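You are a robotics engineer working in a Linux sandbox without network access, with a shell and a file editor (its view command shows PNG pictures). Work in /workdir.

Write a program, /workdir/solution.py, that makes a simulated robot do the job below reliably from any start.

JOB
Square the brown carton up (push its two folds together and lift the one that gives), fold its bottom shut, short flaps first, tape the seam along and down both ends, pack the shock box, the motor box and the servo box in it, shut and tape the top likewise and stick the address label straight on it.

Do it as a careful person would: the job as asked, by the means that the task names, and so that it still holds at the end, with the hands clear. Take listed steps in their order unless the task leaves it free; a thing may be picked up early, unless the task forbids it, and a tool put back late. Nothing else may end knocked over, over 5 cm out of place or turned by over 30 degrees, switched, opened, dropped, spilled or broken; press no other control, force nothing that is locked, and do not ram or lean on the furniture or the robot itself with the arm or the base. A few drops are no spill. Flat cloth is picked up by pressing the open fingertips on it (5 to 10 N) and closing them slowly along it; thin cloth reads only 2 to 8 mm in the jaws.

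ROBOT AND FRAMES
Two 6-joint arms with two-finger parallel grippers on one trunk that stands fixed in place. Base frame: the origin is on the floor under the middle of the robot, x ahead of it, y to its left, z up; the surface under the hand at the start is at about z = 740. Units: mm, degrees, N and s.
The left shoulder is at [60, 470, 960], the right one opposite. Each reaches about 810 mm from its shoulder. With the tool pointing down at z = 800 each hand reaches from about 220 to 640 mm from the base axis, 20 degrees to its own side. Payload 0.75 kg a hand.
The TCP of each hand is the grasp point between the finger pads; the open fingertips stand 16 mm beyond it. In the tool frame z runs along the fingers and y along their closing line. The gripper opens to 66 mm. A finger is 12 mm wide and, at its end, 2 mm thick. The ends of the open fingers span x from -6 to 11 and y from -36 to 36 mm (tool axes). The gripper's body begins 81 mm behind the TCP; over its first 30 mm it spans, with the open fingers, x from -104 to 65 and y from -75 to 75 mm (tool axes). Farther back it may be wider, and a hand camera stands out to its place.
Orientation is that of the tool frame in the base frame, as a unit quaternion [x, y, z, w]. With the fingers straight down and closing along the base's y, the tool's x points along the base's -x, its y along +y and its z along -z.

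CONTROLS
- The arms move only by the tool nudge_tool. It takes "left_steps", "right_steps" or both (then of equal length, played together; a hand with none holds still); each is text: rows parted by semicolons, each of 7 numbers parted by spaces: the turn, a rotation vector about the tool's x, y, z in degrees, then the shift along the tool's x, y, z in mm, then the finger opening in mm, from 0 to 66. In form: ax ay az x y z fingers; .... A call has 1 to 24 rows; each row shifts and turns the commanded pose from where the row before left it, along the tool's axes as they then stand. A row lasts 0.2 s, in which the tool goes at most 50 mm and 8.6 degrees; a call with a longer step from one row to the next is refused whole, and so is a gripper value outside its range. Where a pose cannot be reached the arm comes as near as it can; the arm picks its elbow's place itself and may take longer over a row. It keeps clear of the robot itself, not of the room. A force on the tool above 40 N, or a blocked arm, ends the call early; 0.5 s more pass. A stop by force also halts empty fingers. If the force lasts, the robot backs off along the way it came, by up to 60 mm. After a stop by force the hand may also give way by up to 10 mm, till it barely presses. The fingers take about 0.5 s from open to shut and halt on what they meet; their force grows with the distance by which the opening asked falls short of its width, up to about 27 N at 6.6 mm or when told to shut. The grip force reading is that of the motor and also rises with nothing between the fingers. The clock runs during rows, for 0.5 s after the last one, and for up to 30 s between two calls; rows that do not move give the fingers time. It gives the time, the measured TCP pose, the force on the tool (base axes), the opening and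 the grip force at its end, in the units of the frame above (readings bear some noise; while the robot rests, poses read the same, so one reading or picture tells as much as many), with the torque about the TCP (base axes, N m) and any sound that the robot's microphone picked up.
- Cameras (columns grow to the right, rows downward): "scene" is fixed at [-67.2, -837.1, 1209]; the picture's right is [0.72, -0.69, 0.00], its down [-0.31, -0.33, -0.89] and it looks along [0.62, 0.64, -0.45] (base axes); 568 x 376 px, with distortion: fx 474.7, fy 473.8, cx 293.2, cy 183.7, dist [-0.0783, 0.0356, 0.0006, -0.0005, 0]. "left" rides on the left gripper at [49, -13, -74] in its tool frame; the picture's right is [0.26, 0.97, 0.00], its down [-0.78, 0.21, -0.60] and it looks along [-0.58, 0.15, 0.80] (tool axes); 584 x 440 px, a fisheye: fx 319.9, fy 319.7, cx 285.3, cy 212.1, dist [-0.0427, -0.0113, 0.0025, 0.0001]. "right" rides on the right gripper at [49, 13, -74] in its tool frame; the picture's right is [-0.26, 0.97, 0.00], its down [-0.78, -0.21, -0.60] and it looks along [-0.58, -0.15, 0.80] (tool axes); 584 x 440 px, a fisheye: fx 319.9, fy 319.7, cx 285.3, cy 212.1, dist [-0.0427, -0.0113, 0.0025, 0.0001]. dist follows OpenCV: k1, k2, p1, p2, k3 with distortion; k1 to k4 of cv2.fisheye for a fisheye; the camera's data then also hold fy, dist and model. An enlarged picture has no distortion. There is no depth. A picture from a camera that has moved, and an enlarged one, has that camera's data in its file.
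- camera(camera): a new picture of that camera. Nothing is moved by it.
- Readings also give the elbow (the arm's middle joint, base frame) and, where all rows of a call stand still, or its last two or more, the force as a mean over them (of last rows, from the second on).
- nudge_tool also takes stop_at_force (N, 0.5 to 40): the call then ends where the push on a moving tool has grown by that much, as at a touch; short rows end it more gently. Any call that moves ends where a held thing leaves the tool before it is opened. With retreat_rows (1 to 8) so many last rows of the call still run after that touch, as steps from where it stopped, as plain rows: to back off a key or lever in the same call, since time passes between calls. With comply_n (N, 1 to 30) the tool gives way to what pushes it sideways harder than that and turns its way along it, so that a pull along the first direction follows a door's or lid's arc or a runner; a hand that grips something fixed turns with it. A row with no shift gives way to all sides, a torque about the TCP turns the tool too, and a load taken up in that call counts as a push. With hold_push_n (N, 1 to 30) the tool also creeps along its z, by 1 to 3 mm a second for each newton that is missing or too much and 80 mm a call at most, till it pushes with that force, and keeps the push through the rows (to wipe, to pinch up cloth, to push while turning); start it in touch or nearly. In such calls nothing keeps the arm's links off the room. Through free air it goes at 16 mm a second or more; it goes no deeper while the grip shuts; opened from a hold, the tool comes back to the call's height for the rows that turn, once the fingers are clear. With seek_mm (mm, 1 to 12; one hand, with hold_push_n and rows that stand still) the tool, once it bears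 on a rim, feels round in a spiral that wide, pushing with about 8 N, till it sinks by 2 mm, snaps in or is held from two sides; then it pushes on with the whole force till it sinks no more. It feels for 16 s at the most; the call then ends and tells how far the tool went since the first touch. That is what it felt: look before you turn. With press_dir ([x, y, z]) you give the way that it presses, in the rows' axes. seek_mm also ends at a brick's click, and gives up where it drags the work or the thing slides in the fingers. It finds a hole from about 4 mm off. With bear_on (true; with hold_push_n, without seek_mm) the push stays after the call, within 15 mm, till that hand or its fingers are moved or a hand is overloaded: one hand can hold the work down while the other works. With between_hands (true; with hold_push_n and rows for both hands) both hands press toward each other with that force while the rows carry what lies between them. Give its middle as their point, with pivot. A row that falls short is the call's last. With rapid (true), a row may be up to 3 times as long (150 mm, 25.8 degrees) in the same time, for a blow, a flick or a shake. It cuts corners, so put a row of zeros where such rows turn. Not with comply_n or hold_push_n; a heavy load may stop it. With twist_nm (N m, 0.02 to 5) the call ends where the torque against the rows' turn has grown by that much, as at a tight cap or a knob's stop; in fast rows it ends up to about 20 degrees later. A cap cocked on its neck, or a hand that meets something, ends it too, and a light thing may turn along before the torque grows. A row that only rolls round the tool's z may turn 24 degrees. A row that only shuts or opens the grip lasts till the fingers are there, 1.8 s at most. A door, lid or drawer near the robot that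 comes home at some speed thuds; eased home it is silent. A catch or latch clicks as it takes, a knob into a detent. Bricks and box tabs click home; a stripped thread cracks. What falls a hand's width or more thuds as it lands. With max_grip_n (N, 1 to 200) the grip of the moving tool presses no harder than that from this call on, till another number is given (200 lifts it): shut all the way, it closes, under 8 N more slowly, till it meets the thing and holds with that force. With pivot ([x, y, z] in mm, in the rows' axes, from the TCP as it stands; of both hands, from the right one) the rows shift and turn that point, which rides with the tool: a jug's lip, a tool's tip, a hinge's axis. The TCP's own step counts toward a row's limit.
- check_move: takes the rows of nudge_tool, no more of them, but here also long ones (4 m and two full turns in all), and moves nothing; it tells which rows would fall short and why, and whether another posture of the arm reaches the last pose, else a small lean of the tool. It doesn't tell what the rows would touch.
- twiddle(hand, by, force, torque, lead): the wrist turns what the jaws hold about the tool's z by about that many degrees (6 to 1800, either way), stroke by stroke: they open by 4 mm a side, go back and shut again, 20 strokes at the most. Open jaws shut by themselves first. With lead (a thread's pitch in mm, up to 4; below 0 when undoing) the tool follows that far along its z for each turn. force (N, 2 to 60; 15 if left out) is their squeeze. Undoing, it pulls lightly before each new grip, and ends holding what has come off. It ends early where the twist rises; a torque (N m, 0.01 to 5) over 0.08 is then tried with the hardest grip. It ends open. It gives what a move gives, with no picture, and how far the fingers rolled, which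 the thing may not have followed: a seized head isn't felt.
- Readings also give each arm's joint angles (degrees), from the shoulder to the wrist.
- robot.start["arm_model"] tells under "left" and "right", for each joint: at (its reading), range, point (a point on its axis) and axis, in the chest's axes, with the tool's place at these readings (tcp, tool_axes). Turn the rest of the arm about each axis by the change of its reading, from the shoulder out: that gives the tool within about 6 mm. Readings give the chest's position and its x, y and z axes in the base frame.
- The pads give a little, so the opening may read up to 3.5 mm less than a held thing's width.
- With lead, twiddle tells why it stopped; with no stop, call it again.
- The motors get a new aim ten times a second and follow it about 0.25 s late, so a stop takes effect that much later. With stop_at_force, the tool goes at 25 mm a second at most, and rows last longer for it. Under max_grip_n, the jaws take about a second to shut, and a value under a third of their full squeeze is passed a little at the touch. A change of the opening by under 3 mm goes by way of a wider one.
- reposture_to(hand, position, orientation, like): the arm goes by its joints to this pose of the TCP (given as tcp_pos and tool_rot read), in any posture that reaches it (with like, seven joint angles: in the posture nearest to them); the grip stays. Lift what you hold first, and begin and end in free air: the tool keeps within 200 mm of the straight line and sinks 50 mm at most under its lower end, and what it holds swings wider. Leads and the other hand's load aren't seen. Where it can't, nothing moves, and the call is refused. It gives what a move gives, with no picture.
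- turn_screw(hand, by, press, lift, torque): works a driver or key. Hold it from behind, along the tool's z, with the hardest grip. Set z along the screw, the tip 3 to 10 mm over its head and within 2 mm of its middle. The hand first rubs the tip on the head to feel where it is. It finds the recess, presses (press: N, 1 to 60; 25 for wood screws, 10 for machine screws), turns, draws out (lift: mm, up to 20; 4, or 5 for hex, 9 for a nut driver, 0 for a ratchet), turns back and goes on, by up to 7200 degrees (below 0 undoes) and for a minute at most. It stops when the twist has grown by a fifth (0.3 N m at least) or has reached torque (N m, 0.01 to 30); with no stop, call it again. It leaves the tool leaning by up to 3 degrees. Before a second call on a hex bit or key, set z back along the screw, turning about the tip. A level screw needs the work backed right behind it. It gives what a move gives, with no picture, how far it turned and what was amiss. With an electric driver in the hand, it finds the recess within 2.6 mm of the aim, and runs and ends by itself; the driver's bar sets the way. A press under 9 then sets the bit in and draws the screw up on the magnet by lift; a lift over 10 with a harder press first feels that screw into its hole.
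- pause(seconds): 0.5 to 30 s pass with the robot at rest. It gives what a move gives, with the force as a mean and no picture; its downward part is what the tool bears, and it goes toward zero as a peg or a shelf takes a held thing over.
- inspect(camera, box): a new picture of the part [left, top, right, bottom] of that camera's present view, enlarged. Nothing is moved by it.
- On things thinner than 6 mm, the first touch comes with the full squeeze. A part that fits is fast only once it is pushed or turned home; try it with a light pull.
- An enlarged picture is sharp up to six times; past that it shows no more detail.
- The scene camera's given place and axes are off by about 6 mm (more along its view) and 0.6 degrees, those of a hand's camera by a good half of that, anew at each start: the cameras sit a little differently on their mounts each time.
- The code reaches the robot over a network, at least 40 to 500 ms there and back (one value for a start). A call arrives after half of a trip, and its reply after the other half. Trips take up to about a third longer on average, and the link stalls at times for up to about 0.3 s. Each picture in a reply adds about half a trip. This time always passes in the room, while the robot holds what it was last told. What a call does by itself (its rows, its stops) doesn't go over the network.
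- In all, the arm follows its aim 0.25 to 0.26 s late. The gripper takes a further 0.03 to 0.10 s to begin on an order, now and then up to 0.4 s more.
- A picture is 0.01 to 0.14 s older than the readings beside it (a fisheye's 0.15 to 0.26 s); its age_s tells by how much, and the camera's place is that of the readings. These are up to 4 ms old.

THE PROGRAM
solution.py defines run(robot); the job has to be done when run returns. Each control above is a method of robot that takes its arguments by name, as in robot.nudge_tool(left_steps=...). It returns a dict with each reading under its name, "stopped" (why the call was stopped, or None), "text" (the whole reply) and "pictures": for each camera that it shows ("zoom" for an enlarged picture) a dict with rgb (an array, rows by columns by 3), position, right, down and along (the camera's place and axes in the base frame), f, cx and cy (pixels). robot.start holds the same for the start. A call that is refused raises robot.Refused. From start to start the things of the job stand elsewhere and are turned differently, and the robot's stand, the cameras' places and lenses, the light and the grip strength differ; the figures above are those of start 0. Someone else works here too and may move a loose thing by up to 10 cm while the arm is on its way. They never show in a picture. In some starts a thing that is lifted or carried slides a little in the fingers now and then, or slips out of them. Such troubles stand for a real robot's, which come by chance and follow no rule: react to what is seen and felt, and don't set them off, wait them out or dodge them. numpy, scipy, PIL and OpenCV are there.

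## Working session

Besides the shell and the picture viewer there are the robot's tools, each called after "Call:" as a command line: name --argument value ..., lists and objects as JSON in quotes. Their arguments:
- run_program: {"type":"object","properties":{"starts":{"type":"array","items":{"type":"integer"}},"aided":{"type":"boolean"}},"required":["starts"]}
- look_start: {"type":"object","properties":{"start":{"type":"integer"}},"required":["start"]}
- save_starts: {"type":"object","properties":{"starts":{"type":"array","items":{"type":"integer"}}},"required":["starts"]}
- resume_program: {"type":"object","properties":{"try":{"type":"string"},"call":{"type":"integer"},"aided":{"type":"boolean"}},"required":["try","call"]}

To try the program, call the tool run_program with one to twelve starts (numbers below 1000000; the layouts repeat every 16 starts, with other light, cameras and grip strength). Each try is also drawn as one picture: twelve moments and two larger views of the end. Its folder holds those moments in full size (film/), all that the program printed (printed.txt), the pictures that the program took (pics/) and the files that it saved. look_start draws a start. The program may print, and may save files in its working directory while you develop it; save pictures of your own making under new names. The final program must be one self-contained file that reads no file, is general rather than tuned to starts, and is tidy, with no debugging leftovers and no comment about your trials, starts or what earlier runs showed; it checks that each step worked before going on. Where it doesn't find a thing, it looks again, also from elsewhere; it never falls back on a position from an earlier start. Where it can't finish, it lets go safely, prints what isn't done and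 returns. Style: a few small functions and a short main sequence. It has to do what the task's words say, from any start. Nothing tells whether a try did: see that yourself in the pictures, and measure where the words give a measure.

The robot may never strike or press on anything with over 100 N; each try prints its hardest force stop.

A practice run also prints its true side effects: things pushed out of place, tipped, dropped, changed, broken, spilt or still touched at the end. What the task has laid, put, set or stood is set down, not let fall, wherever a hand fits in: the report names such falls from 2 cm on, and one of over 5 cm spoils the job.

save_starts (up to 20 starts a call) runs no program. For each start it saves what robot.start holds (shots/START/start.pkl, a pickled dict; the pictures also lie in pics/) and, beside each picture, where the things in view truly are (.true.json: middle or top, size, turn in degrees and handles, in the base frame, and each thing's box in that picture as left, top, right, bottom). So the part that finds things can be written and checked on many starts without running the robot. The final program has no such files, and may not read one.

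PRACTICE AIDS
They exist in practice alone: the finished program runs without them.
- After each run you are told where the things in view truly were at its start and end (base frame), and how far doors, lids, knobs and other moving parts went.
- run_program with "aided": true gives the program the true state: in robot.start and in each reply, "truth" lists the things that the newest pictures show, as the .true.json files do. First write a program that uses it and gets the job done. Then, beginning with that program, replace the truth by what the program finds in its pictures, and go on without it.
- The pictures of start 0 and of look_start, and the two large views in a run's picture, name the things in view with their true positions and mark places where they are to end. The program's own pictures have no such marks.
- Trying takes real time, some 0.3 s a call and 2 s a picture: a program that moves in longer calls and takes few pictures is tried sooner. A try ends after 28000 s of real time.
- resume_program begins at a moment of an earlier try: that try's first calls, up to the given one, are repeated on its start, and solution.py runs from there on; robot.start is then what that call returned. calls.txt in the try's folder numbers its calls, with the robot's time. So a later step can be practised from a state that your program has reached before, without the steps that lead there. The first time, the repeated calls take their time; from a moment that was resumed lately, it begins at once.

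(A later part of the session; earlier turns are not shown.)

```bash
cd /workdir && cat src/dbg.py tools/mk.py tools/t1.py tools/data.py tools/last.sh; cat src/e1.py
```

```text
# ---- development aids (not part of the final program)
import pickle, sys
np.set_printoptions(precision=1, suppress=True, linewidth=200)
class Spy:
    def __init__(s, robot): s.r = robot; s.start = robot.start; s.Refused = robot.Refused; s.truth = {}; s.told = {}; s.n = 0; s.log = []; s.quiet = False; s.rig = None; s.note(robot.start)
    def note(s, r):
        if r.get("pictures"):
            for t in r.get("truth", []): s.truth[t["name"].replace("brown carton ", "")] = t
    def tell(s, r):
        out = {}
        for t in sorted(r.get("truth", []), key=lambda t: t["name"]):
            n = t["name"].replace("brown carton ", "")
            if "now" in t: out[n] = "".join(w[0] for w in n.split()) + f"={round(t['now'])}"
            elif "centre" in t and "shirt" not in n and not ("box" in n and getattr(s, "nobox", 0) is True): out[n] = f"{n.split()[-1] if 'box' not in n else n[:5]}{np.array(t.get('centre'), int)}y{t.get('yaw')}t{t.get('tilt')}"
            elif n == "inside": out[n] = f"in{np.array(t.get('top'), int)}"
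        new = [o for n, o in out.items() if s.told.get(n) != o]; s.told.update(out)
        if new: print(f"{s.n}   T:", *new)
    def __getattr__(s, k):
        def f(**kw):
            s.n += 1; r = getattr(s.r, k)(**kw); s.note(r); g = getattr(s, "rig", None)
            s.log.append((s.n, k, {a: b for a, b in kw.items() if "steps" not in a}, {a: b for a, b in r.items() if a not in ("pictures", "text")}, g and [(a.goal.p, a.goal.R, a.goal.gap, a.sent.p, a.sent.R, a.drag, a.push, a.joints) for a in g.arms]))
            if k in ("camera", "inspect"): s.tell(r)
            elif g:
                extra = [l for l in r["text"].split("\n") if "stopped" in l or "reach" in l or "sound" in l.lower() or "heard" in l]
                for a in g.arms:
                    if (a.name + "_steps" in kw or kw.get("hand") == a.name) and (extra or not s.quiet):
                        a.read(r); fr = sys._getframe(1)
                        while fr.f_code.co_name in ("move", "swing", "travel", "grip"): fr = fr.f_back
                        print(f"{s.n} {fr.f_code.co_name[:9]} {a.name[0]} {np.round(a.pose.p).astype(int)} e{a.pose.p - a.goal.p} r{np.round(rotvec(a.pose.R @ a.goal.R.T)).astype(int)} F{np.round(a.force).astype(int)} g{a.pose.gap}".replace("  ", " ").replace("[ ", "["), *[e[:150] for e in extra]); extra = []
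            return r
        return f
def zoom(g, P, half=200):
    c = g.scene = getattr(g, "scene", None) or g.robot.start.get("pictures", {}).get("scene") or g.robot.camera(camera="scene")["pictures"]["scene"]
    q = np.array([c["right"], c["down"], c["along"]]) @ (P - np.array(c["position"]))
    u, v, k = c["cx"] + c["f"] * q[0] / q[2], c["cy"] + c["f"] * q[1] / q[2], c["f"] * half / q[2]
    g.robot.inspect(camera="scene", box=[int(b) for b in [max(0, u - 1.5 * k), max(0, v - k), min(568, u + 1.5 * k), min(376, v + k)]])
def pic(g, cam="scene"): return g.robot.camera(camera=cam)["pictures"][cam]
def run(robot):
    spy = Spy(robot); g = (Job if "Job" in globals() else Rig)(spy); spy.rig = g
    if "STATE" in globals():
        spy.n += STATE[0]; spy.truth = {**STATE[2], **spy.truth}
        for a, v in zip(g.arms, STATE[1]):
            v = [np.array(x) for x in v]
            a.goal, a.sent, a.drag, a.push, a.joints = Pose(v[0], v[1], float(v[2])), Pose(v[3], v[4]), v[5], v[6], v[7]
    try: main(g)
    except Failed as e: print("FAILED", e)
    finally: pickle.dump(spy.log, open("log.pkl", "wb")); print(" " * 2700)
"""mk.py exp.py [start | rundir:call] [v]: builds solution.py from the parts and dry-runs it."""
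import sys,os,pickle,json,io,contextlib,importlib
sys.path[:0]=['.','src']
import numpy as np, lib0
from lib0 import *
exp,where=sys.argv[1],sys.argv[2]
parts=[p for p in('core','vision','job') if os.path.exists(f'src/{p}.py')]+['dbg']
src=''.join(open(f'src/{p}.py').read() for p in parts)+open('src/'+exp).read()
reading=None; T={}
if ':' in where:
    d,call=where.split(':'); call=int(call); n=int(d.split('start')[1])%16
    log=[e for e in pickle.load(open(d+'/log.pkl','rb')) if e[0]<=call]
    old=open(d+'/solution.py').read()
    if '\nSTATE=' in old: T=eval(old.split('\nSTATE=')[1].split('\n')[0])[2]
    for e in log:
        if e[1] in('camera','inspect'):
            for t in e[3].get('truth',[]): T[t['name'].replace('brown carton ','')]=t
        if 'left_tcp_pos' in e[3]: reading=e[3]
    st=[[np.asarray(x).tolist() for x in a] for a in log[-1][4]]
    src+='\nSTATE='+repr((call,st,T))+'\n'
else: n=int(where)%16
open('solution.py','w').write(src)
import solution
GUN={k:([x,y,769],a) for k,(x,y,a) in {0:(402,-645,1),1:(405,-630,0),2:(443,-558,3),3:(488,-603,2),4:(378,-568,0),5:(483,-568,-1),6:(435,-467,-4),7:(448,-562,-3),9:(438,-445,-1),10:(437,-571,-3),11:(436,-556,6),13:(455,-580,0),15:(503,-643,1),8:(430,-510,0),12:(440,-600,0),14:(470,-600,0)}.items()}
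LIM=np.array([[-175,175],[-104,70],[12,155],[-175,175],[-105,126],[-175,175]])
class Mock:
    class Refused(Exception): pass
    def __init__(s):
        s.start=pickle.load(open(f'shots/{n}/start.pkl','rb')); s.T={}
        for c in ['scene','right','left']:
            for t in json.load(open(f'shots/{n}/pics/000_{c}.true.json'))['things']: s.T[t['name']]=t
        if n in GUN: s.T['red tape gun']=dict(name='red tape gun',centre=GUN[n][0],yaw=GUN[n][1],size=[307,125,58],tilt=0)
        s.T.update({t['name']:t for t in T.values()})
        if reading: s.start.update(reading)
        s.start['truth']=list(s.T.values()); s.n=0; s.out=[]
        s.P={h:(np.array(s.start[h+'_tcp_pos']),Rot.from_quat(s.start[h+'_tool_rot']).as_matrix()) for h in SH}
        if reading: s.P={h:(np.array(a[3]),np.array(a[4])) for h,a in zip(SH,st)}; s.n=call
        s.q={h:np.delete(s.start[h+'_joint angles'],2) for h in SH}; s.g={L:66,R_:66}
    def reply(s):
        r=dict(s.start); r['text']=''; r['stopped']=None
        for h in SH:
            r[h+'_tcp_pos']=list(s.P[h][0]); r[h+'_tool_rot']=list(Rot.from_matrix(s.P[h][1]).as_quat()); r[h+'_joint angles']=list(np.insert(s.q[h],2,0)); r[h+'_grip_width']=s.g[h]
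        return r
    def nudge_tool(s,left_steps=None,right_steps=None,**o):
        s.n+=1; w={}
        rows={h:[[float(x) for x in r.split()] for r in t.split(';')] for h,t in ((L,left_steps),(R_,right_steps)) if t}
        for k in range(len(next(iter(rows.values())))):
            for h in rows:
                r=rows[h][k]; p,R=s.P[h]; p,R=s.P[h]=(p+R@r[3:6],R@Rot.from_rotvec(r[:3],degrees=True).as_matrix()); s.g[h]=r[6]
                if np.linalg.norm(r[:3])>8.6 or np.linalg.norm(r[3:6])>50: w[h,'LONGROW']=1
                qs=[ik(h,p,R,f) for f in (1,-1)]
                if qs[0] is None: w[h,'STRETCH']=round(reach(h,p,R)); continue
                q=min(qs,key=lambda q:abs(q-s.q[h]).max())
                if abs(q-s.q[h]).max()>30: w[h,'JUMP']=np.round(q)
                s.q[h]=q
                if (q<LIM[:,0]+2).any() or (q>LIM[:,1]-2).any(): w[h,'LIMIT']=np.round(q)
                o_=L if h==R_ else R_; other=np.vstack(list(hand_points(o_,*s.P[o_],s.g[o_]).values()))
                for part,P in hand_points(h,p,R,r[6]).items():
                    ds={n:box_dist(P,t['centre'],turn(Z,t['yaw']),t['size']) for n,t in s.T.items() if n in('label feeder','address label','shock box','motor box','servo box','red tape gun') and t['centre'][2]<830}
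                    if 'red tape gun' in ds:
                        t=s.T['red tape gun']; Rg=turn(Z,t['yaw']); o0=np.array(t['centre'])-Rg@(93.5,17.6,0)
                        ds['red tape gun']=min(box_dist(P,o0+Rg@c,Rg,z) for c,z in (((0,0,0),(120,22,34)),((123,26,0),(100,100,50)),((123,26,0),(30,30,58)),((205,-15,0),(85,60,52))))
                    ds['body']=box_dist(P,SH[h]-[0,0,40],np.eye(3),[200,200,260])
                    ds['platform']=box_dist(P,[-35,0,790],np.eye(3),[400,1300,90])
                    if part!='finger': ds['table']=P[:,2].min()-740
                    if np.linalg.norm(s.P[L][0]-s.P[R_][0])<400: ds['hand']=np.linalg.norm(P[:,None]-other,axis=2).min()-5
                    for nm,d in ds.items():
                        if d<10: w[h,part,nm]=min(round(d),w.get((h,part,nm),99))
        if w or len(sys.argv)>3: s.out.append(f'call {s.n} '+' '.join(f"{'/'.join(k)}={v}" for k,v in w.items())+' '+' '.join(h[0]+str(np.round(s.q[h]).astype(int)) for h in rows))
        return s.reply()
    def reposture_to(s,hand,position,orientation,like):
        s.n+=1; s.P[hand]=(np.array(position),Rot.from_quat(orientation).as_matrix()); q=s.q[hand]=np.delete(like,2)
        if (q<LIM[:,0]+2).any() or (q>LIM[:,1]-2).any(): s.out.append(f'call {s.n} go LIMIT {hand} {q}')
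        return s.reply()
    def __getattr__(s,k):
        def f(**kw):
            s.n+=1; r=s.reply(); r['pictures']=dict(r['pictures'],zoom=r['pictures']['scene']); return r
        return f
if 'nodry' not in sys.argv:
    m=Mock(); solution.DRY=True
    try:
        with contextlib.redirect_stdout(io.StringIO()) as o: solution.run(m)
    finally: print('\n'.join(m.out+[l for l in o.getvalue().split('\n') if 'FAILED' in l or 'ease' in l]) or 'clear'); os.remove('log.pkl')
exec(open('tools/data.py').read())
import time
for d in sorted(glob.glob('runs/052_*')):
    for a in ARMS.values(): a.offsets=np.zeros(6); a.mount=Pose()
    S=shots(d); T=S[-1][3]; Ls=[mkview(s) for s in S if s[1]=='left']; Rs=[mkview(s) for s in S if s[1]=='right']
    V=[Rs[i] for i in (8,1,2,7,6,5,3)]+[Ls[i] for i in (1,4,7,2,8,10,9)]
    t0=time.process_time(); f,q=find_flat(V[:7]); m=calibrate(list(ARMS.values()),V,f); [v.place() for v in Ls+Rs]
    print(d,round(q,2),round(m,2),[a.offsets for a in ARMS.values()],round(time.process_time()-t0))
    def show(n,fn,true,sets,per=180):
        o=[]
        for vs in sets:
            x,q=fn(vs); e=x[:len(true)]-true; e[2]=wrap(e[2],per); o.append(f'{e}{q:.2f}'.replace('  ',' '))
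        print('  ',n,*o)
    t=T['brown carton']; C=placed(*t['centre'][:2],t['yaw']+90)
    show('flat',find_flat,[*C.at((0,-75,0))[:2],C.yaw],[V,[Rs[1]],[Rs[2]],[Ls[8]]])
    t=T['red tape gun']; show('gun',find_gun,[*t['handles'][0][:2],t['yaw']],[V[:7],[Rs[8]],[Rs[9]],[Rs[12]]],360)
    t=T['address label']; show('label',find_label,[*t['centre'][:2],t['yaw']+90],[V[7:],[Ls[5]],[Ls[2]],[Ls[4]]])
    for n in BOXES: t=T[n]; show(n[:5],lambda v:find_box(v,n),[*t['centre'][:2],t['yaw'],746],[V[7:],[Ls[1]],[Ls[7]]])
import sys,json,pickle,glob,os,cv2,numpy as np
exec(''.join(open(f'src/{p}.py').read() for p in ('core','vision','job') if os.path.exists(f'src/{p}.py')))
np.set_printoptions(precision=1,suppress=True,linewidth=220)
def shots(d):
    """(call, camera, picture, truth so far, last readings, arm states) for each picture of a run"""
    log=pickle.load(open(d+'/log.pkl','rb')); T={}; out=[]; rd=None
    fs=[f for f in sorted(glob.glob(d+'/pics/*.png'),key=lambda f:int(os.path.basename(f).split('_')[0])) if '/000_' not in f]
    es=[e for e in log if e[1] in('camera','inspect')]; fs=fs[-len(es):]; k=0
    for e in log:
        if 'left_tcp_pos' in e[3]: rd=e[3]
        if e[1] in('camera','inspect'):
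            T={**T,**{t['name'].replace('brown carton ',''):dict(t,call=e[0]) for t in e[3].get('truth',[])}}
            c=json.load(open(fs[k][:-4]+'.json')); c['rgb']=cv2.imread(fs[k])[...,::-1]; c['file']=fs[k]; k+=1
            out.append((e[0],e[2]['camera'] if e[1]=='camera' else 'zoom',c,T,rd,e[4]))
    return out
def draw(im,v,solids,col=(0,255,0)):
    for s in solids:
        c=v.pose.inverse().at(s); n=len(c); sides=np.cross(c[:,None],c).reshape(-1,3)
        for k in np.where(((sides@c.T).max(1)<1e-3)&sides.any(1))[0]:
            cv2.polylines(im,[np.int32(np.clip(v.pixels(np.linspace(s[k//n],s[k%n],12)),-999,999)*8)],False,col,1,cv2.LINE_AA,3)
def sheet(ims,cols=4,scale=.7,f='tmp/m.jpg'):
    ims=[cv2.resize(i,(int(584*scale),int(440*scale)),interpolation=cv2.INTER_AREA) for i in ims]; ims+=[ims[0]*0]*(-len(ims)%cols)
    cv2.imwrite(f,np.vstack([np.hstack(ims[i:i+cols]) for i in range(0,len(ims),cols)]),[1,90])
def bgr(c,label=''):
    im=np.ascontiguousarray(c['rgb'][...,::-1]); cv2.putText(im,str(label),(4,430),0,.7,(0,255,255),2); return im

ARMS={'left':Arm('left',-1),'right':Arm('right',1)}
def mkview(s):
    a=ARMS[s[1]]; a.angles=np.delete(s[4][s[1]+'_joint angles'],2); v=View(s[2],a); v.shot=s; return v
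#!/bin/bash
# usage: last.sh [cols] [scale] [dir]
d=${3:-$(ls -d runs/* | sort | tail -1)}; echo $d; date
grep -v "^ *$" $d/printed.txt | cut -c1-260 | head -${HEAD:-150}
fs=$(ls $d/pics/*.png | grep -v '/000_' | grep -E "${ONLY:-.}")
[ -n "$fs" ] && python3 tools/mont.py tmp/m.jpg ${1:-4} ${2:-0.7} $fs
def view(g,arm,target,R,dist=430):
    return Pose(np.array((*target,740.))-(dist-100)*R@unit((-46,-13*arm.signs[0],90)),R,66)
def main(g):
    L,R=g.arms; g.robot.quiet=True; g.robot.tell=lambda r:0
    C=(440,-270); pic(g,"left"); pic(g,"right")
    rs=[(C,(20,0,0)),((520,-250),(0,40,-90),330),(C,(50,20,-170)),(C,(110,65,180)),(C,(95,45,90)),(C,(90,20,0)),((520,-80),(50,25,0)),
        ((500,-500),(0,0,0),400),((450,-480),(30,20,-170)),((520,-480),(0,25,90),340),((450,-420),(-20,20,-60),330),((470,-450),(60,10,20),330),((580,-430),(20,20,0),360)]
    ls=[((400,130),(-45,0,0)),((540,90),(-10,35,90),350),((400,130),(-65,25,170)),((540,80),(-15,40,-90),380),((560,40),(-35,20,0)),((400,130),(-100,15,0),330),((400,130),(-20,20,0),330),
        ((440,-200),(-60,25,0)),((420,-150),(-76,55,180)),((440,-200),(-64,50,90)),((440,-200),(-70,48,-90)),((440,-220),(-45,35,0)),((440,-230),(-85,68,180))]
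    for r,l in zip(rs,ls):
        g.travel({a:view(g,a,v[0],pointing(*v[1]),*v[2:]) for a,v in ((R,r),(L,l))}); pic(g,"left"); pic(g,"right")
    g.travel({R:Pose((250,-650,1000),pointing(-30),66),L:Pose((300,450,1000),pointing(0),66)}); pic(g); zoom(g,np.array([450,-350,740]),220); zoom(g,np.array([470,60,760]),200)
```

```bash
cd /workdir && for f in e1_026 e1_027 e1_033 e1_041 e1_046 e1_047 e1_050; do echo "#### $f"; cat src/$f.py; done
```

```text
#### e1_026
def flat(g):
    t=g.robot.truth["brown carton"]; C=placed(*t["centre"][:2],t["yaw"]+90)
    return C@Pose((0,107,0))      # origin: middle of the left fold; x along the tube, -y across to the right fold
def main(g):
    L,R=g.arms; pic(g); C=flat(g); S=270; RO=-90
    P=C.at((-20,-62,9)); hold=Pose(P,pointing(heading(P-L.shoulder),33),60)
    sg=np.sign(pointing(0,52,RO)[2,1])
    low=lambda d,z,w=66: C@Pose((d,-S,z),pointing(0,52,RO))@Pose((0,(w/2+2)*sg,0),gap=w)
    g.travel({R:low(-140,100)}); g.travel({L:hold+Z*100})
    g.move({L:hold+Z*20,R:low(-140,20)})
    g.move({L:hold,R:low(-140,8)},speed=8)
    g.move({L:[hold]*5},push={L:-Z*12})
    g.move({R:low(-140,1)},speed=3)
    z0=1+(R.pose.p-R.goal.p)[2]; pic(g,"right"); C=flat(g)
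    g.move({R:[low(-140,z0+3),low(-119,z0+3)]},speed=4); pic(g,"right")
    g.grip(R,0); pic(g,"right"); C=flat(g)
    along=lambda r,phi,tilt,gap: C@Pose((-51-r*cos(phi),-S,10.5+r*sin(phi)),pointing(0,tilt,RO),gap)
    g.move({R:[along(70,30,48,0),along(70,45,42,0),along(70,58,36,0)]},speed=6)
    g.grip(R,24); pic(g,"right"); C=flat(g)
    g.move({R:[along(55,55,40,24),along(35,42,48,24),along(15,45,50,20)]},speed=6)
    g.grip(R,0); pic(g,"right"); C=flat(g)
    g.move({L:[hold+Z*60,hold+(-80,200,200)]},speed=20)
    def held(F,al,th,phi):
        d1=-Y*cos(al)+Z*sin(al); d2=-Y*cos(al-th)+Z*sin(al-th); n=Y*sin(al-th)+Z*cos(al-th)
        z=X*cos(phi)-n*sin(phi)
        return C@Pose(F+d1*152+d2*(S-152)-X*51-z*15,axes(z,d2))
    F0=Z*5; F1=-Y*150+Z*3
    g.move({R:[held(F0+(F1-F0)*k/8+Z*min(20,10*k),2+108*k/8,2,max(10,40-6*k)) for k in range(1,9)]},speed=25,spin=6); pic(g)
    g.move({R:[held(F1,110+.35*t,t,p) for t,p in ((2,10),(20,10),(45,10),(75,10),(105,10),(130,12),(142,18))]},speed=10,spin=4); pic(g)
    g.move({R:[held(F1,110+.35*t,t,15) for t in (120,90)]+[held(F1+Z*60,130,90,15)]},speed=20); pic(g)
    B=placed(410,-230,105)
    st=B@Pose((-13,-76,190),axes(-Z*cos(10)+Y*sin(10),-X))
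    g.move({R:st+Z*50},speed=20); pic(g)
    g.move({R:st+Z*10},speed=10); pic(g)
    g.move({R:st+Z*-3},speed=5); pic(g)
    g.grip(R,30); pic(g)
    g.move({R:st+Z*85}); pic(g); pic(g,"right")
    for t in g.robot.truth.values():
        if "carton" in t["name"]: print(t)
#### e1_027
def main(g):
    L,R=g.arms
    B=placed(410,-230,105)
    hand=Pose((-13,-76,65),axes(-Z*cos(10)+Y*sin(10),-X))
    way=[Pose(B.p+Z*(125*cos(a)+75*sin(a)+30+a*.3)+X*a,turn(Z,105-a/6)@turn(X,-a))@hand for a in (90,70,50,30,15,0)]
    g.move({R:way[0]},speed=20); pic(g)
    g.move({R:way[1:3]},speed=20); pic(g)
    g.move({R:way[3:]},speed=20); pic(g)
    st=way[-1]+Z*-30
    g.move({R:st+Z*-3},speed=5); pic(g)
    g.grip(R,30); pic(g)
    g.move({R:st+Z*85}); pic(g); pic(g,"right")
    for t in g.robot.truth.values():
        if "wall" in t["name"]: print(t)
#### e1_033
def main(g):
    L,R=g.arms
    B=placed(411,-245,102,911)
    def on(side,phi,r,along=0,off=4):
        half,z=(104,0) if side%180==0 else (75,3.5)
        return (B@placed(0,0,side,0)).at((half-r*sin(phi)+off*cos(phi),along,z+r*cos(phi)+off*sin(phi)))
    def ori(az,t,roll,lean=0): return B.R@turn(X,lean)@pointing(az,t,roll)
    g.grip(R,24); g.move({R:R.goal+Z*75})
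    tip=lambda phi,r,t: Pose(on(180,phi,r,12),ori(0,t,90,-10),0)
    g.travel({R:[tip(-20,120,50),tip(90,50,40)]}); g.move({R:tip(-30,70,50)})
    g.move({R:[tip(0,62,50),tip(30,60,50),tip(60,56,50),tip(90,52,40),tip(110,50,30),tip(130,48,15),tip(152,45,0)]},speed=8,push={R:-Z*5-B.R@X*5}); g.robot.pause(seconds=8); zoom(g,B.p)
    g.move({R:[tip(110,50,10),tip(70,60,10)]},speed=15)
    stop=lambda x,z: Pose(B.at((107+x,-12,z)),ori(180,62,180),66)
    g.move({L:[L.goal+Z*50,stop(30,40),stop(20,-35),stop(0,-35)]},speed=15); pic(g)
    tip=lambda phi,r,t: Pose(on(0,phi,r,-12),ori(0,t,90,-10),0)
    g.move({R:[R.goal+Z*45,tip(30,70,30)]})
    g.move({R:[tip(60,56,30),tip(90,52,30),tip(110,50,30),tip(130,48,30),tip(152,45,25)]},speed=8,push={R:-Z*5+B.R@X*5}); g.robot.pause(seconds=8); zoom(g,B.p)
    g.move({R:[tip(110,50,30),tip(70,60,30),tip(30,110,30)],L:stop(40,-20)},speed=15); zoom(g,B.p)
    t=g.robot.truth["inside"]; B=placed(*t["top"][:2],t["yaw"]+180,911)
    lt=lambda phi,r,t=53: Pose(on(90,phi,r,-45),ori(186,t,210),0)
    rt=lambda phi,r: Pose(on(-90,phi,r,45),ori(-15,35,0),0)
    g.move({R:rt(-25,115)}); g.travel({L:[lt(-45,80,40)+B.R@X*90,lt(0,60)]}); g.move({L:lt(-35,72),R:rt(-35,72)}); g.move({L:lt(-10,58),R:rt(-10,58)}); pic(g)
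    for ps,F in (((10,25),2),((40,55),2.5),((70,),2),((80,90),0)):
        g.move({L:[lt(p,55) for p in ps],R:[rt(p,55) for p in ps]},speed=6,push={L:B.R@(0,-F,-ps[-1]/14),R:B.R@(0,F,-ps[-1]/14)}); zoom(g,B.p)
    g.robot.pause(seconds=8)
    hold=Pose(B.at((55,0,8)),ori(180,50,180),66)
    g.move({L:[lt(55,58),lt(35,70)],R:[rt(55,58),rt(35,70)]},speed=10); pic(g)
    g.move({R:R.goal+B.R@(-150,30,20)})
    g.move({L:[hold+Z*65+B.R@X*15,hold+Z*45]},speed=15); pic(g,"left")
    g.move({L:hold},speed=6,push={L:-Z*20}); pic(g,"left"); zoom(g,B.p)
#### e1_041
def end_of(g,arm): return placed(0,0,180*(arm is g.left),0)@Pose((-107,0,0))
def roll_over(g,start,end,low,high):
    L,R=g.arms
    carry=[start.toward(end,a/90)@Pose(Z*(low*cos(a)+high*sin(a)+lift),turn(X,a)) for a,lift in ((0,0),(0,14),(15,16),(30,16),(45,16),(60,16),(75,16),(90,16),(90,0))]
    paths={arm:arm.easiest([[c@Pose(R=turn(X,-lead))@end_of(g,arm)@Pose((-4,0,0),pointing(0,tilt,roll),20) for c in carry] for tilt in ((47,) if arm is R else (35,45,55,28,62))]) for arm,lead,roll in ((L,56,0),(R,48,180))}
    for a in paths: print(a.name,"ease",a.ease(paths[a]))
    back=lambda k,d,z=0:{arm:p[k]+(p[k].p-carry[k].p)*d/110+Z*z for arm,p in paths.items()}
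    g.travel({arm:[p]+paths[arm] for arm,p in back(0,50,30).items()})
    g.move(back(0,15),speed=15); g.move(back(0,0),speed=5)
    squeeze=lambda k:{arm:unit(carry[k].p-p[k].p)*9 for arm,p in paths.items()}
    g.move({a:[p[0]]*4 for a,p in paths.items()},push=squeeze(0)); zoom(g,carry[0].p)
    for k in (1,3,5,7):
        g.move({a:p[k:k+2] for a,p in paths.items()},speed=8,spin=4,push=squeeze(k)); zoom(g,carry[0].p)
    g.move({a:[p[-1]]*3 for a,p in paths.items()}); g.move(back(-1,50,20),speed=15); zoom(g,carry[0].p)
def main(g):
    L,R=g.arms
    t=g.robot.truth["inside"]; B=placed(*t["top"][:2],t["yaw"]+180); W=placed(390,-175,118)
    roll_over(g,B,W,112,77)
    roll_over(g,W,W,77,67); pic(g,"left"); pic(g,"right")
#### e1_046
def end_of(g,B,arm): return B@placed(0,0,180*(arm is g.left),0)@Pose((-104,0,0))
def on_short(angle,r,R,gap=0,y=0): return Pose((r*sin(angle)-4*cos(angle),y,r*cos(angle)+4*sin(angle)),R,gap)
def fork(s,angle,depth,gap,tilt,lag=0,r=52):
    return Pose((0,75*s,3.5),turn(X,angle*s))@Pose((depth,0,r),turn(X,lag*s))@Pose((0,s*gap/2*(lag>0),0),pointing(0,tilt,180),gap)
def best(arm,E,make,options):
    p=arm.easiest([[E@p for p in make(o)] for o in options]); print("ease",arm.name,round(arm.ease(p))); return p
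def carton(g):
    pic(g); t=g.robot.truth["inside"]; return g.W if "DRY" in globals() else placed(*t["top"][:2],t["yaw"]+180,841)
def hook(angle,r,gap,tilt,roll):
    return Pose((r*sin(angle),0,r*cos(angle)),pointing(0,tilt,roll))@Pose((0,-np.sign(roll)*gap/2,0),gap=gap)
def spread(g):
    L,R=g.arms; B=placed(397,-175.5,116,841)
    g.move({a:Pose(a.goal.p+Z*110,turn(B.R@X,-35)@a.goal.R) for a in g.arms})
    l,r=[best(a,end_of(g,B,a),lambda o:[hook(22,65,66,*o)+Z*85]+[hook(*a,*o) for a in ((22,65,66),(0,58,66),(-25,55,50),(-50,54,30),(-80,53,30),(-40,54,30),(-20,110,30))],[(t,ro) for t in (45,38,55) for ro in (90,-90)]) for a in g.arms]
    g.travel({L:l,R:r}); g.move({L:l[:2],R:r[:2]},speed=12); g.move({L:l[2:6],R:r[2:6]},speed=8); g.robot.pause(seconds=7); g.move({L:l[6:],R:r[6:]},speed=12); zoom(g,B.p)
    B0=B; g.W=B=placed(375,-230,116,841); back=B0@B.inverse()
    pinch=lambda t:[fork(1,0,30,50,t,r=115),fork(1,0,30,50,t)]+[fork(1,0,30,w,t) for w in (35,20,10,0,0)]+[fork(1,-25,30,0,t)]
    r=best(R,end_of(g,B,R),lambda t:pinch(t)+[fork(1,-15,30,34,t),fork(1,-15,20,34,t,r=115)],(42,50,58))
    l=best(L,end_of(g,B,L),lambda t:pinch(t)+[fork(1,a,30,w,t,lag) for a,w,lag in ((-50,0,0),(-60,20,12),(-80,34,40),(-108,34,73),(-55,34,15))]+[fork(1,-45,20,34,t,10,r=115)],(50,42,58))
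    l0,r0=[back@p for p in l[:7]],[back@p for p in r[:7]]; g.travel({L:l0+l[6:],R:r0+r[6:]}); g.move({L:l0,R:r0},speed=12); zoom(g,B.p); g.move({L:l[6],R:r[6]},speed=8,spin=3); zoom(g,B.p)
    g.move({R:r[7:8],L:l[7:9]},speed=8,spin=5,push={R:-Z*6}); zoom(g,B.p); g.move({L:l[9:12]},speed=6,push={L:-Z*4}); g.robot.pause(seconds=7); zoom(g,B.p)
    g.move({L:l[12:]},speed=12); g.move({R:r[8:]},speed=12); zoom(g,B.p)
    g.travel({R:B@Pose((-20,0,140),pointing(-90),66),L:Pose((380,150,930),pointing(-60,10),66)}); pic(g,"right")
def pack(g):
    L,R=g.arms
    for name,x,lean in (("motor box",-6,0),("servo box",59,-12)):
        pic(g,"left"); t=g.robot.truth[name]; w,h=t["size"][1:]
        box=placed(*t["centre"][:2],t["yaw"],746+h); spot=placed(335,20,-60,740+h)
        hold=Pose((0,0,-h/2-8),pointing(0,15),66)
        g.travel({L:box@hold+Z*90}); g.move({L:box@hold},speed=12); print(g.grip(L,0))
        hold=hold.opened(0)
        g.move({L:[box@hold+Z*80,spot@hold+Z*86]},speed=20); g.move({L:spot@hold},speed=10); g.grip(L,66); g.move({L:[L.goal+Z*80,Pose((330,220,930),pointing(-60,10),66)]})
        hold=Pose((-8,0,12-h),pointing(180,4),66)
        g.travel({R:spot@hold+Z*200}); pic(g,"right"); t=g.robot.truth[name]; box=spot if "DRY" in globals() else placed(*t["centre"][:2],t["yaw"],740+h)
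        g.move({R:[box@hold+Z*60,box@hold]},speed=14); g.grip(R,0); hold=hold.opened(0)
        B=carton(g)+Z*-101
        put=lambda x,z,lean:B@Pose((x,-8,z),turn(Y,lean)@pointing(-90,4),0)
        z=8+12+w/2*sin(abs(lean)); way=[put(0,215,0),put(x*.8,130,lean),put(x,70,lean),put(x,z,lean)]
        g.move({R:[box@hold+Z*160,(box@hold+Z*220).toward(way[0],.2),way[0]]},speed=25); pic(g,"right"); g.robot.quiet=False; g.move({R:way},speed=12,spin=4); zoom(g,B.p+Z*100); pic(g,"right"); g.grip(R,w+9); g.robot.quiet=True; g.move({R:[p.opened(w+9) for p in way[::-1]]},speed=20); pic(g,"right")
def shut(g):
    L,R=g.arms
    B=carton(g); E=end_of(g,B,R); F=end_of(g,B,L)
    tip=lambda E,a,r,t: Pose((E@on_short(a,r,E.R)).p-B.R@Y*12,B.R@turn(X,-10)@pointing(0,t,90),0)
    l=best(L,F,lambda t:[on_short(a,r,pointing(-12,t,180),0) for a,r in ((-45,150),(-68,100),(-68,62),(-30,60),(0,60),(30,58),(60,55),(92,52))],(50,44,58))
    r=[tip(E,*p) for p in ((-45,150,55),(-68,100,55),(-68,62,55),(-30,60,55),(0,60,50),(30,58,50),(60,55,50),(92,52,40),(110,50,30),(130,48,15),(152,45,0))]
    g.travel({L:l,R:r}); g.move({L:l[:2],R:r[:2]}); g.move({L:l[2:4],R:r[2:4]},speed=10); zoom(g,B.p); g.move({L:l[4:],R:r[4:8]},speed=8,push={L:-Z*7,R:-Z*5}); zoom(g,B.p)
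    g.move({R:r[8:]},speed=8,push={R:-Z*5-B.R@X*5}); g.robot.pause(seconds=8); zoom(g,B.p); pic(g,"right")
    g.move({R:[tip(E,110,50,10),tip(E,70,60,10)]},speed=15)
    stop=lambda x,z: F@Pose((-3-x,12,z),pointing(-12,48,180),0)
    g.move({L:[L.goal+Z*50,stop(30,40),stop(20,-35),stop(0,-35)]},speed=15); pic(g)
    g.move({R:[R.goal+Z*45,tip(F,30,70,40)]})
    g.move({R:[tip(F,*p) for p in ((60,56,38),(90,52,34),(110,50,30),(130,48,30),(146,45,25))]},speed=8,push={R:-Z*5+B.R@X*5}); g.robot.pause(seconds=8); zoom(g,B.p); pic(g,"right")
    g.move({R:[tip(F,110,50,30),tip(F,70,60,35),tip(F,45,140,35)],L:stop(60,0)},speed=15); zoom(g,B.p); pic(g,"right")
    for s,a0,tilts in ((1,-15,(70,62,78)),(-1,-62,(70,62,78))):
        B=carton(g); E=end_of(g,B,R)
        g.W=placed(375,-225,100 if s>0 else 116,841); E2=end_of(g,g.W,R)
        r=best(R,Pose(),lambda t:[E@p for p in [fork(s,a0,-30,66,t)+Z*70,fork(s,a0,-25,66,t)]+[fork(s,a0,30,w,t) for w in (66,50,35,20,10,0,0)]+[fork(s,a0*k,30,0,t) for k in (.7,.35,0)]]+[E2@p for p in [fork(s,a,30,0,t) for a in (0,20,40,60,78)]+[fork(s,60,30,0,t),fork(s,55,30,20,t),fork(s,55,-30,20,t)]],tilts)
        g.travel({R:r}); g.move({R:r[1]}); pic(g,"right"); g.move({R:r[2:9]},speed=15); zoom(g,B.p); g.robot.quiet=False
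        g.move({R:r[9:12]},speed=8,spin=5); zoom(g,B.p); g.move({R:r[12]},speed=8,spin=3); zoom(g,B.p)
        g.move({R:r[13:17]},speed=8,spin=5,push={R:-Z*5}); g.robot.pause(seconds=7); zoom(g,B.p); pic(g,"left")
        if s>0: g.move({R:r[17:]},speed=12,spin=5)
    B=carton(g); F=end_of(g,B,L)
    hold=lambda x,y,z,w: F@Pose((x,y,z+3.5),pointing(-12,55,180),w)
    g.travel({L:[hold(-35,-16,80,66),hold(55,0,0,66)]}); g.move({L:hold(55,-16,75,66)}); pic(g,"left")
    g.move({L:[hold(55,-16,45,66),hold(55,0,24,66)]},speed=6,push={L:-Z*4}); pic(g,"left"); zoom(g,B.p)
    g.move({R:r[17:]},speed=10,spin=5)
    g.move({L:hold(55,0,8,50)},speed=6,push={L:-Z*16}); pic(g,"left"); pic(g,"right"); zoom(g,B.p)
def main(g):
    g.robot.quiet=g.robot.nobox=True; g.W=placed(376,-237,114,841); shut(g)
#### e1_047
def end_of(g,B,arm): return B@placed(0,0,180*(arm is g.left),0)@Pose((-104,0,0))
def on_short(angle,r,R,gap=0,y=0): return Pose((r*sin(angle)-4*cos(angle),y,r*cos(angle)+4*sin(angle)),R,gap)
def fork(s,angle,depth,gap,tilt,lag=0,r=52):
    return Pose((0,75*s,3.5),turn(X,angle*s))@Pose((depth,0,r),turn(X,lag*s))@Pose((0,s*gap/2*(lag>0),0),pointing(0,tilt,180),gap)
def best(arm,E,make,options):
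    p=arm.easiest([[E@p for p in make(o)] for o in options]); print("ease",arm.name,round(arm.ease(p))); return p
ROLLER=np.array((234.5,-32.5,0))
def gun(W,u,z,lam,v=0):
    gx=-Z*cos(lam)-X*sin(lam); gy=-X*cos(lam)+Z*sin(lam)
    return W@Pose((u,v,z),np.column_stack([gx,gy,np.cross(gx,gy)]))@Pose(-ROLLER)
def gripof(gam): return Pose((42,0,-15.7),turn(Y,-gam))@Pose((3,0,-1.3),pointing(0,0,180),0)
def tellgun(g,B):
    pic(g)
    if "DRY" in globals(): return gripof(50)
    t=g.robot.truth["red tape gun"]; G=(g.right.pose@gripof(0).inverse()).inverse()
    h,c=G.at(t["handles"][0]),G.at(t["centre"]); d=c-h; gam=np.degrees(np.arctan2(-d[2],d[0])); tw=np.degrees(np.arcsin(d[1]/95.1))-10.7
    T=G.inverse()@Pose(h,turn(Y,gam)@turn(Z,tw))
    print(f"   gun gam {gam:.0f} twist {tw:.0f} roller in B",B.inverse().at(T.at(ROLLER)))
    return gripof(gam)
def carton(g):
    pic(g); t=g.robot.truth["brown carton"]; return g.W if "DRY" in globals() else placed(*t["centre"][:2],t["yaw"]+180,841)@Pose((-3,73,0))
def main(g):
    L,R=g.arms; g.robot.quiet=g.robot.nobox=True; g.W=placed(380,-222,102,841)
    B=carton(g); E=end_of(g,B,R); s,a0=-1,-62
    g.W=placed(375,-215,116,841); E2=end_of(g,g.W,R); F=end_of(g,g.W,L)
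    hold=lambda x,y,z,w: F@Pose((x,y,z+3.5),pointing(0,48,0),w)
    g.move({L:L.goal+(-20,60,120)})
    r=best(R,Pose(),lambda t:[E@p for p in [fork(s,a0,-30,66,t)+Z*70,fork(s,a0,-25,66,t)]+[fork(s,a0,30,w,t) for w in (66,50,35,20,10,0,0)]+[fork(s,a0*k,30,0,t) for k in (.7,.35,0)]]+[E2@p for p in [fork(s,a,30,0,t) for a in (0,20,40,60,76)]+[fork(s,60,30,0,t),fork(s,58,30,16,t),fork(s,58,-30,16,t)]],(70,62,78))
    g.travel({R:r,L:[hold(-55,-16,100,66),hold(55,0,0,66)]}); g.move({R:r[1]}); pic(g,"right"); g.move({R:r[2:9]},speed=15); zoom(g,B.p)
    g.move({R:r[9:12]},speed=8,spin=5); zoom(g,B.p); g.move({R:r[12]},speed=8,spin=3)
    g.move({R:r[13:17]},speed=8,spin=5,push={R:-Z*3}); g.robot.pause(seconds=5); zoom(g,B.p); pic(g,"left")
    B=carton(g); F=end_of(g,B,L)
    g.move({L:hold(55,-16,75,66)}); pic(g,"left")
    g.move({L:[hold(55,-16,45,66),hold(55,0,24,66)]},speed=6,push={L:-Z*4}); pic(g,"left"); zoom(g,B.p)
    g.move({R:r[17:]},speed=10,spin=5); g.robot.quiet=False
    g.move({L:hold(55,0,8,60)},speed=6,push={L:-Z*16}); pic(g,"left"); pic(g,"right"); zoom(g,B.p); g.robot.quiet=True
    B=carton(g)+Z*7
    t=g.robot.truth["red tape gun"]; G=placed(*t["handles"][0][:2],t["yaw"],769)
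    P=R.easiest([[(G@gripof(0)@Pose(R=turn(Z,k))).opened(55)+Z*z for z in (150,50,0)] for k in (0,6,-6)])
    g.move({R:R.goal+(-20,-70,60)})
    g.travel({R:P}); pic(g,"right"); g.move({R:P},speed=15); g.grip(R,0); P=R.goal
    g.move({R:P+Z*80},speed=10); g.move({R:P+Z*230},speed=20)
    grip=gripof(45); P=lambda *a:[gun(B,*p)@grip for p in a]; R.point=grip.inverse().at(ROLLER)
    g.travel({R:P((-160,45,-12),(-150,-45,-12),(0,12,0),(117,-50,52))},speed=25,spin=6,push={R:Z*4})
    grip=tellgun(g,B); g.move({R:P((-150,40,-12))},push={R:Z*4}); tellgun(g,B); pic(g,"left"); pic(g,"right"); zoom(g,B.p)
    g.move({R:P((-150,-50,-12))},speed=12,push={R:Z*4})
    g.move({R:P((-135,-50,-12),(-112,-50,-12))},speed=5,push={R:Z*4}); g.move({R:P((-112,-50,-12))*2},push={R:B.R@(2,0,4)}); tellgun(g,B)
    g.move({R:P((-112,-5,-12),(-110,24,-14))},speed=5,push={R:B.R@(2,0,8)}); tellgun(g,B); pic(g,"left")
    g.move({R:P((-100,22,-18))},speed=4,push={R:B.R@(1,0,6)})
    g.move({R:P((-95,12,-20),(-75,12,-20))},speed=4,push={R:B.R@(1,0,-4)}); tellgun(g,B); pic(g,"left")
    g.move({R:P((5,12,-15))},speed=6,push={R:B.R@(1,0,-4)}); tellgun(g,B); pic(g,"left"); zoom(g,B.p)
    H=F@Pose((32,58,9),pointing(-22,50,0))@Pose((0,33,0),gap=66)
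    g.move({L:[L.goal+Z*22,H+Z*22]},speed=10); g.move({L:H},speed=8,push={L:-Z*12})
    g.move({R:P((60,12,5),(95,12,25))},speed=6,spin=4,push={R:B.R@(0,0,-3)}); tellgun(g,B); pic(g,"left")
    g.move({R:P((110,16,38),(126,10,48),(128,-10,54))},speed=4,spin=4,push={R:B.R@(0,0,3)}); tellgun(g,B); zoom(g,B.p); pic(g,"left")
    g.move({R:P((116,-15,55),(116,-62,55))},speed=4,push={R:B.R@(-2,0,3)}); tellgun(g,B); zoom(g,B.p); pic(g,"left")
    for lam in (42,32,22):
        u=105+max(11,12.5*-sin(lam)+24.5*cos(lam))
        g.move({R:P((u,-62,lam))},speed=6,spin=3,push={R:B.R@(-3,0,3)}); tellgun(g,B)
    g.move({R:P((u+35,-55,22))},speed=6,push={R:Z*4}); tellgun(g,B); zoom(g,B.at((105,0,-30)),100)
    g.move({R:P((170,40,12),(0,50,0),(-160,60,-10))},speed=20,push={R:Z*4})
    G=placed(340,-477,-4,769)@gripof(0)@Pose(R=turn(Z,6),gap=0)
    g.travel({R:[G+Z*230,G]},speed=25,spin=6,push={R:Z*4})
    g.move({R:[G+Z*170]},speed=20,push={R:Z*4}); g.move({R:[G+Z*10,G]},speed=10); g.grip(R,55); g.move({R:G.opened(55)+Z*200}); pic(g,"right"); R.point=np.zeros(3)
    g.move({L:[L.goal+Z*35,L.goal+(-40,120,120)]},speed=15); zoom(g,B.p,120)
    g.travel({R:B@Pose((0,70,150),pointing(-90),66)}); pic(g,"right")
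#### e1_050
def end_of(g,B,arm): return B@placed(0,0,180*(arm is g.left),0)@Pose((-104,0,0))
def on_short(angle,r,R,gap=0,y=0): return Pose((r*sin(angle)-4*cos(angle),y,r*cos(angle)+4*sin(angle)),R,gap)
def fork(s,angle,depth,gap,tilt,lag=0,r=52):
    return Pose((0,75*s,3.5),turn(X,angle*s))@Pose((depth,0,r),turn(X,lag*s))@Pose((0,s*gap/2*(lag>0),0),pointing(0,tilt,180),gap)
def best(arm,E,make,options):
    p=arm.easiest([[E@p for p in make(o)] for o in options]); print("ease",arm.name,round(arm.ease(p))); return p
ROLLER=np.array((234.5,-32.5,0))
def gun(W,u,z,lam,v=0):
    gx=-Z*cos(lam)-X*sin(lam); gy=-X*cos(lam)+Z*sin(lam)
    return W@Pose((u,v,z),np.column_stack([gx,gy,np.cross(gx,gy)]))@Pose(-ROLLER)
def gripof(gam): return Pose((42,0,-15.7),turn(Y,-gam))@Pose((3,0,-1.3),pointing(0,0,180),0)
def tellgun(g,B):
    pic(g)
    if "DRY" in globals(): return gripof(50)
    t=g.robot.truth["red tape gun"]; G=(g.right.pose@gripof(0).inverse()).inverse()
    h,c=G.at(t["handles"][0]),G.at(t["centre"]); d=c-h; gam=np.degrees(np.arctan2(-d[2],d[0])); tw=np.degrees(np.arcsin(d[1]/95.1))-10.7
    T=G.inverse()@Pose(h,turn(Y,gam)@turn(Z,tw))
    print(f"   gun gam {gam:.0f} twist {tw:.0f} roller in B",B.inverse().at(T.at(ROLLER)))
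    return gripof(gam)
def carton(g):
    pic(g); t=g.robot.truth["brown carton"]; return g.W if "DRY" in globals() else placed(*t["centre"][:2],t["yaw"]+180,841)@Pose((-3,73,0))
def until(g,arm,poses,sound,push):
    for k,p in enumerate(poses):
        g.move({arm:p},speed=5,spin=3,push={arm:push})
        if g.heard(sound): break
    return k
def main(g):
    L,R=g.arms; g.robot.quiet=g.robot.nobox=True; g.W=placed(378,-221,117,841)
    B=carton(g); F=end_of(g,B,L); B=B+Z*5
    grip=gripof(9); P=lambda *a:[gun(B,*p)@grip for p in a]; R.point=grip.inverse().at(ROLLER)
    u=-135+4*until(g,R,P(*[(u,-60,-12) for u in range(-135,-90,4)]),"rip",Z*4); print("touch",u); tellgun(g,B)
    g.move({R:P((u+3,-58,-12),(u+3,-5,-12),(u+3,20,-14))},speed=5,push={R:B.R@(1,0,6)}); tellgun(g,B); pic(g,"left")
    g.move({R:P((u+17,20,-16))},speed=4,push={R:B.R@(0,0,5)}); tellgun(g,B)
    g.move({R:P((u+20,12,-16),(-75,12,-16))},speed=4,push={R:B.R@(0,0,-2)}); tellgun(g,B); pic(g,"left")
    g.move({R:P((5,12,-15))},speed=6,push={R:B.R@(1,0,-2)}); tellgun(g,B); pic(g,"left"); zoom(g,B.p)
    H=F@Pose((32,58,9),pointing(-22,50,0))@Pose((0,33,0),gap=66)
    g.move({L:[L.goal+Z*22,H+Z*22]},speed=10); g.move({L:H},speed=8,push={L:-Z*12}); pic(g,"left")
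    g.move({R:P((60,12,5))},speed=6,spin=4,push={R:B.R@(0,0,-2)}); tellgun(g,B); pic(g,"left")
    g.move({R:P((95,12,25))},speed=6,spin=4,push={R:B.R@(0,0,-2)}); tellgun(g,B); pic(g,"left")
    g.move({R:P((112,15,38),(136,12,50),(136,-28,55))},speed=4,spin=4,push={R:Z*4}); tellgun(g,B); zoom(g,B.p); pic(g,"left")
    u=132-4*until(g,R,P(*[(u,-28,55) for u in range(132,92,-4)]),"rip",Z*4); print("touch",u); tellgun(g,B)
    g.move({R:P((u-3,-30,55),(u-3,-72,55))},speed=4,push={R:B.R@(-1,0,3)}); tellgun(g,B); zoom(g,B.p)
    print("cut",until(g,R,P(*[(u-3,-72,lam) for lam in (45,38,31,24,17,10)]),"snap",B.R@(-1,0,3))); tellgun(g,B)
    g.move({R:R.goal+B.R@(40,0,5)},speed=6,push={R:Z*4}); tellgun(g,B); zoom(g,B.at((105,0,-30)),100)
    g.move({R:P((170,50,25),(0,60,0),(-180,80,-10))},speed=20,push={R:Z*4})
    G=placed(340,-477,-4,769)@gripof(0)@Pose(R=turn(Z,6),gap=0)
    g.travel({R:[G+Z*230,G]},speed=25,spin=6,push={R:Z*4}); tellgun(g,B)
    g.move({R:[G+Z*170]},speed=20,push={R:Z*4}); g.move({R:[G+Z*10,G]},speed=10); g.grip(R,55); g.move({R:G.opened(55)+Z*200}); pic(g,"right"); R.point=np.zeros(3)
    g.move({L:[L.goal+Z*35,L.goal+(-40,120,120)]},speed=15); zoom(g,B.p,120)
    g.travel({R:B@Pose((0,-40,150),pointing(-90,15),66)}); pic(g,"right")
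    t=g.robot.truth["address label"]; A=placed(*t["centre"][:2],t["yaw"]+90,815)
    B=carton(g); D=end_of(g,B,L)@Pose((104,18,7))
    def way(o):
        ro,k=o; h=Pose(R=pointing(k,77,ro))
        return [A@Pose((x,0,z))@h.opened(w) for x,z,w in ((-100,100,40),(-85,0,40),(-47,0,40),(-47,0,20),(-47,0,0),(-47,0,0),(-44,30,0),(-35,70,0),(-35,150,0))]+[D@Pose((x,0,z),turn(Y,t))@h.opened(0) for x,z,t in ((-28,120,0),(-28,70,0),(-28,55,0),(-36,40,3),(-43,20,7),(-46,5,10))]
    l=best(L,Pose(),way,[(ro,k) for k in (0,-20,20) for ro in (90,-90)])
    g.travel({L:l,R:B@Pose((-150,0,150),pointing(0,30),0)}); g.robot.quiet=False; g.move({L:l[1]}); g.move({L:l[2]},speed=8); g.move({L:l[3:6]}); pic(g,"left")
    g.move({L:l[6:9]},speed=8); g.travel({L:l[9:]},speed=20); zoom(g,D.p,120); pic(g,"right")
    for p in l[10:]: g.move({L:p},speed=6); zoom(g,D.p,120)
    pic(g,"right"); pic(g,"left")
    dab=lambda x,y,z: D@Pose((x,y,z),pointing(180,35),30)
    g.travel({R:[dab(40,0,60),dab(-40,0,0)]}); g.move({R:dab(45,0,15)}); g.move({R:dab(45,0,0)},speed=5,push={R:-Z*6}); pic(g,"right")
    g.move({R:[dab(45,0,15),dab(10,0,15)]},speed=10); g.move({R:dab(10,0,0)},speed=5,push={R:-Z*6}); zoom(g,D.p,120)
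    g.grip(L,8); g.move({L:L.goal+D.R@(-40,0,3)},speed=5); zoom(g,D.p,120); pic(g,"left"); g.move({L:L.goal+D.R@(-60,0,80)})
    for x in (-20,-48):
        g.move({R:[R.goal+Z*15,dab(x,0,15)]},speed=10); g.move({R:dab(x,0,0)},speed=5,push={R:-Z*6})
    g.move({R:dab(0,0,120)}); pic(g,"right"); zoom(g,D.p,120)
```

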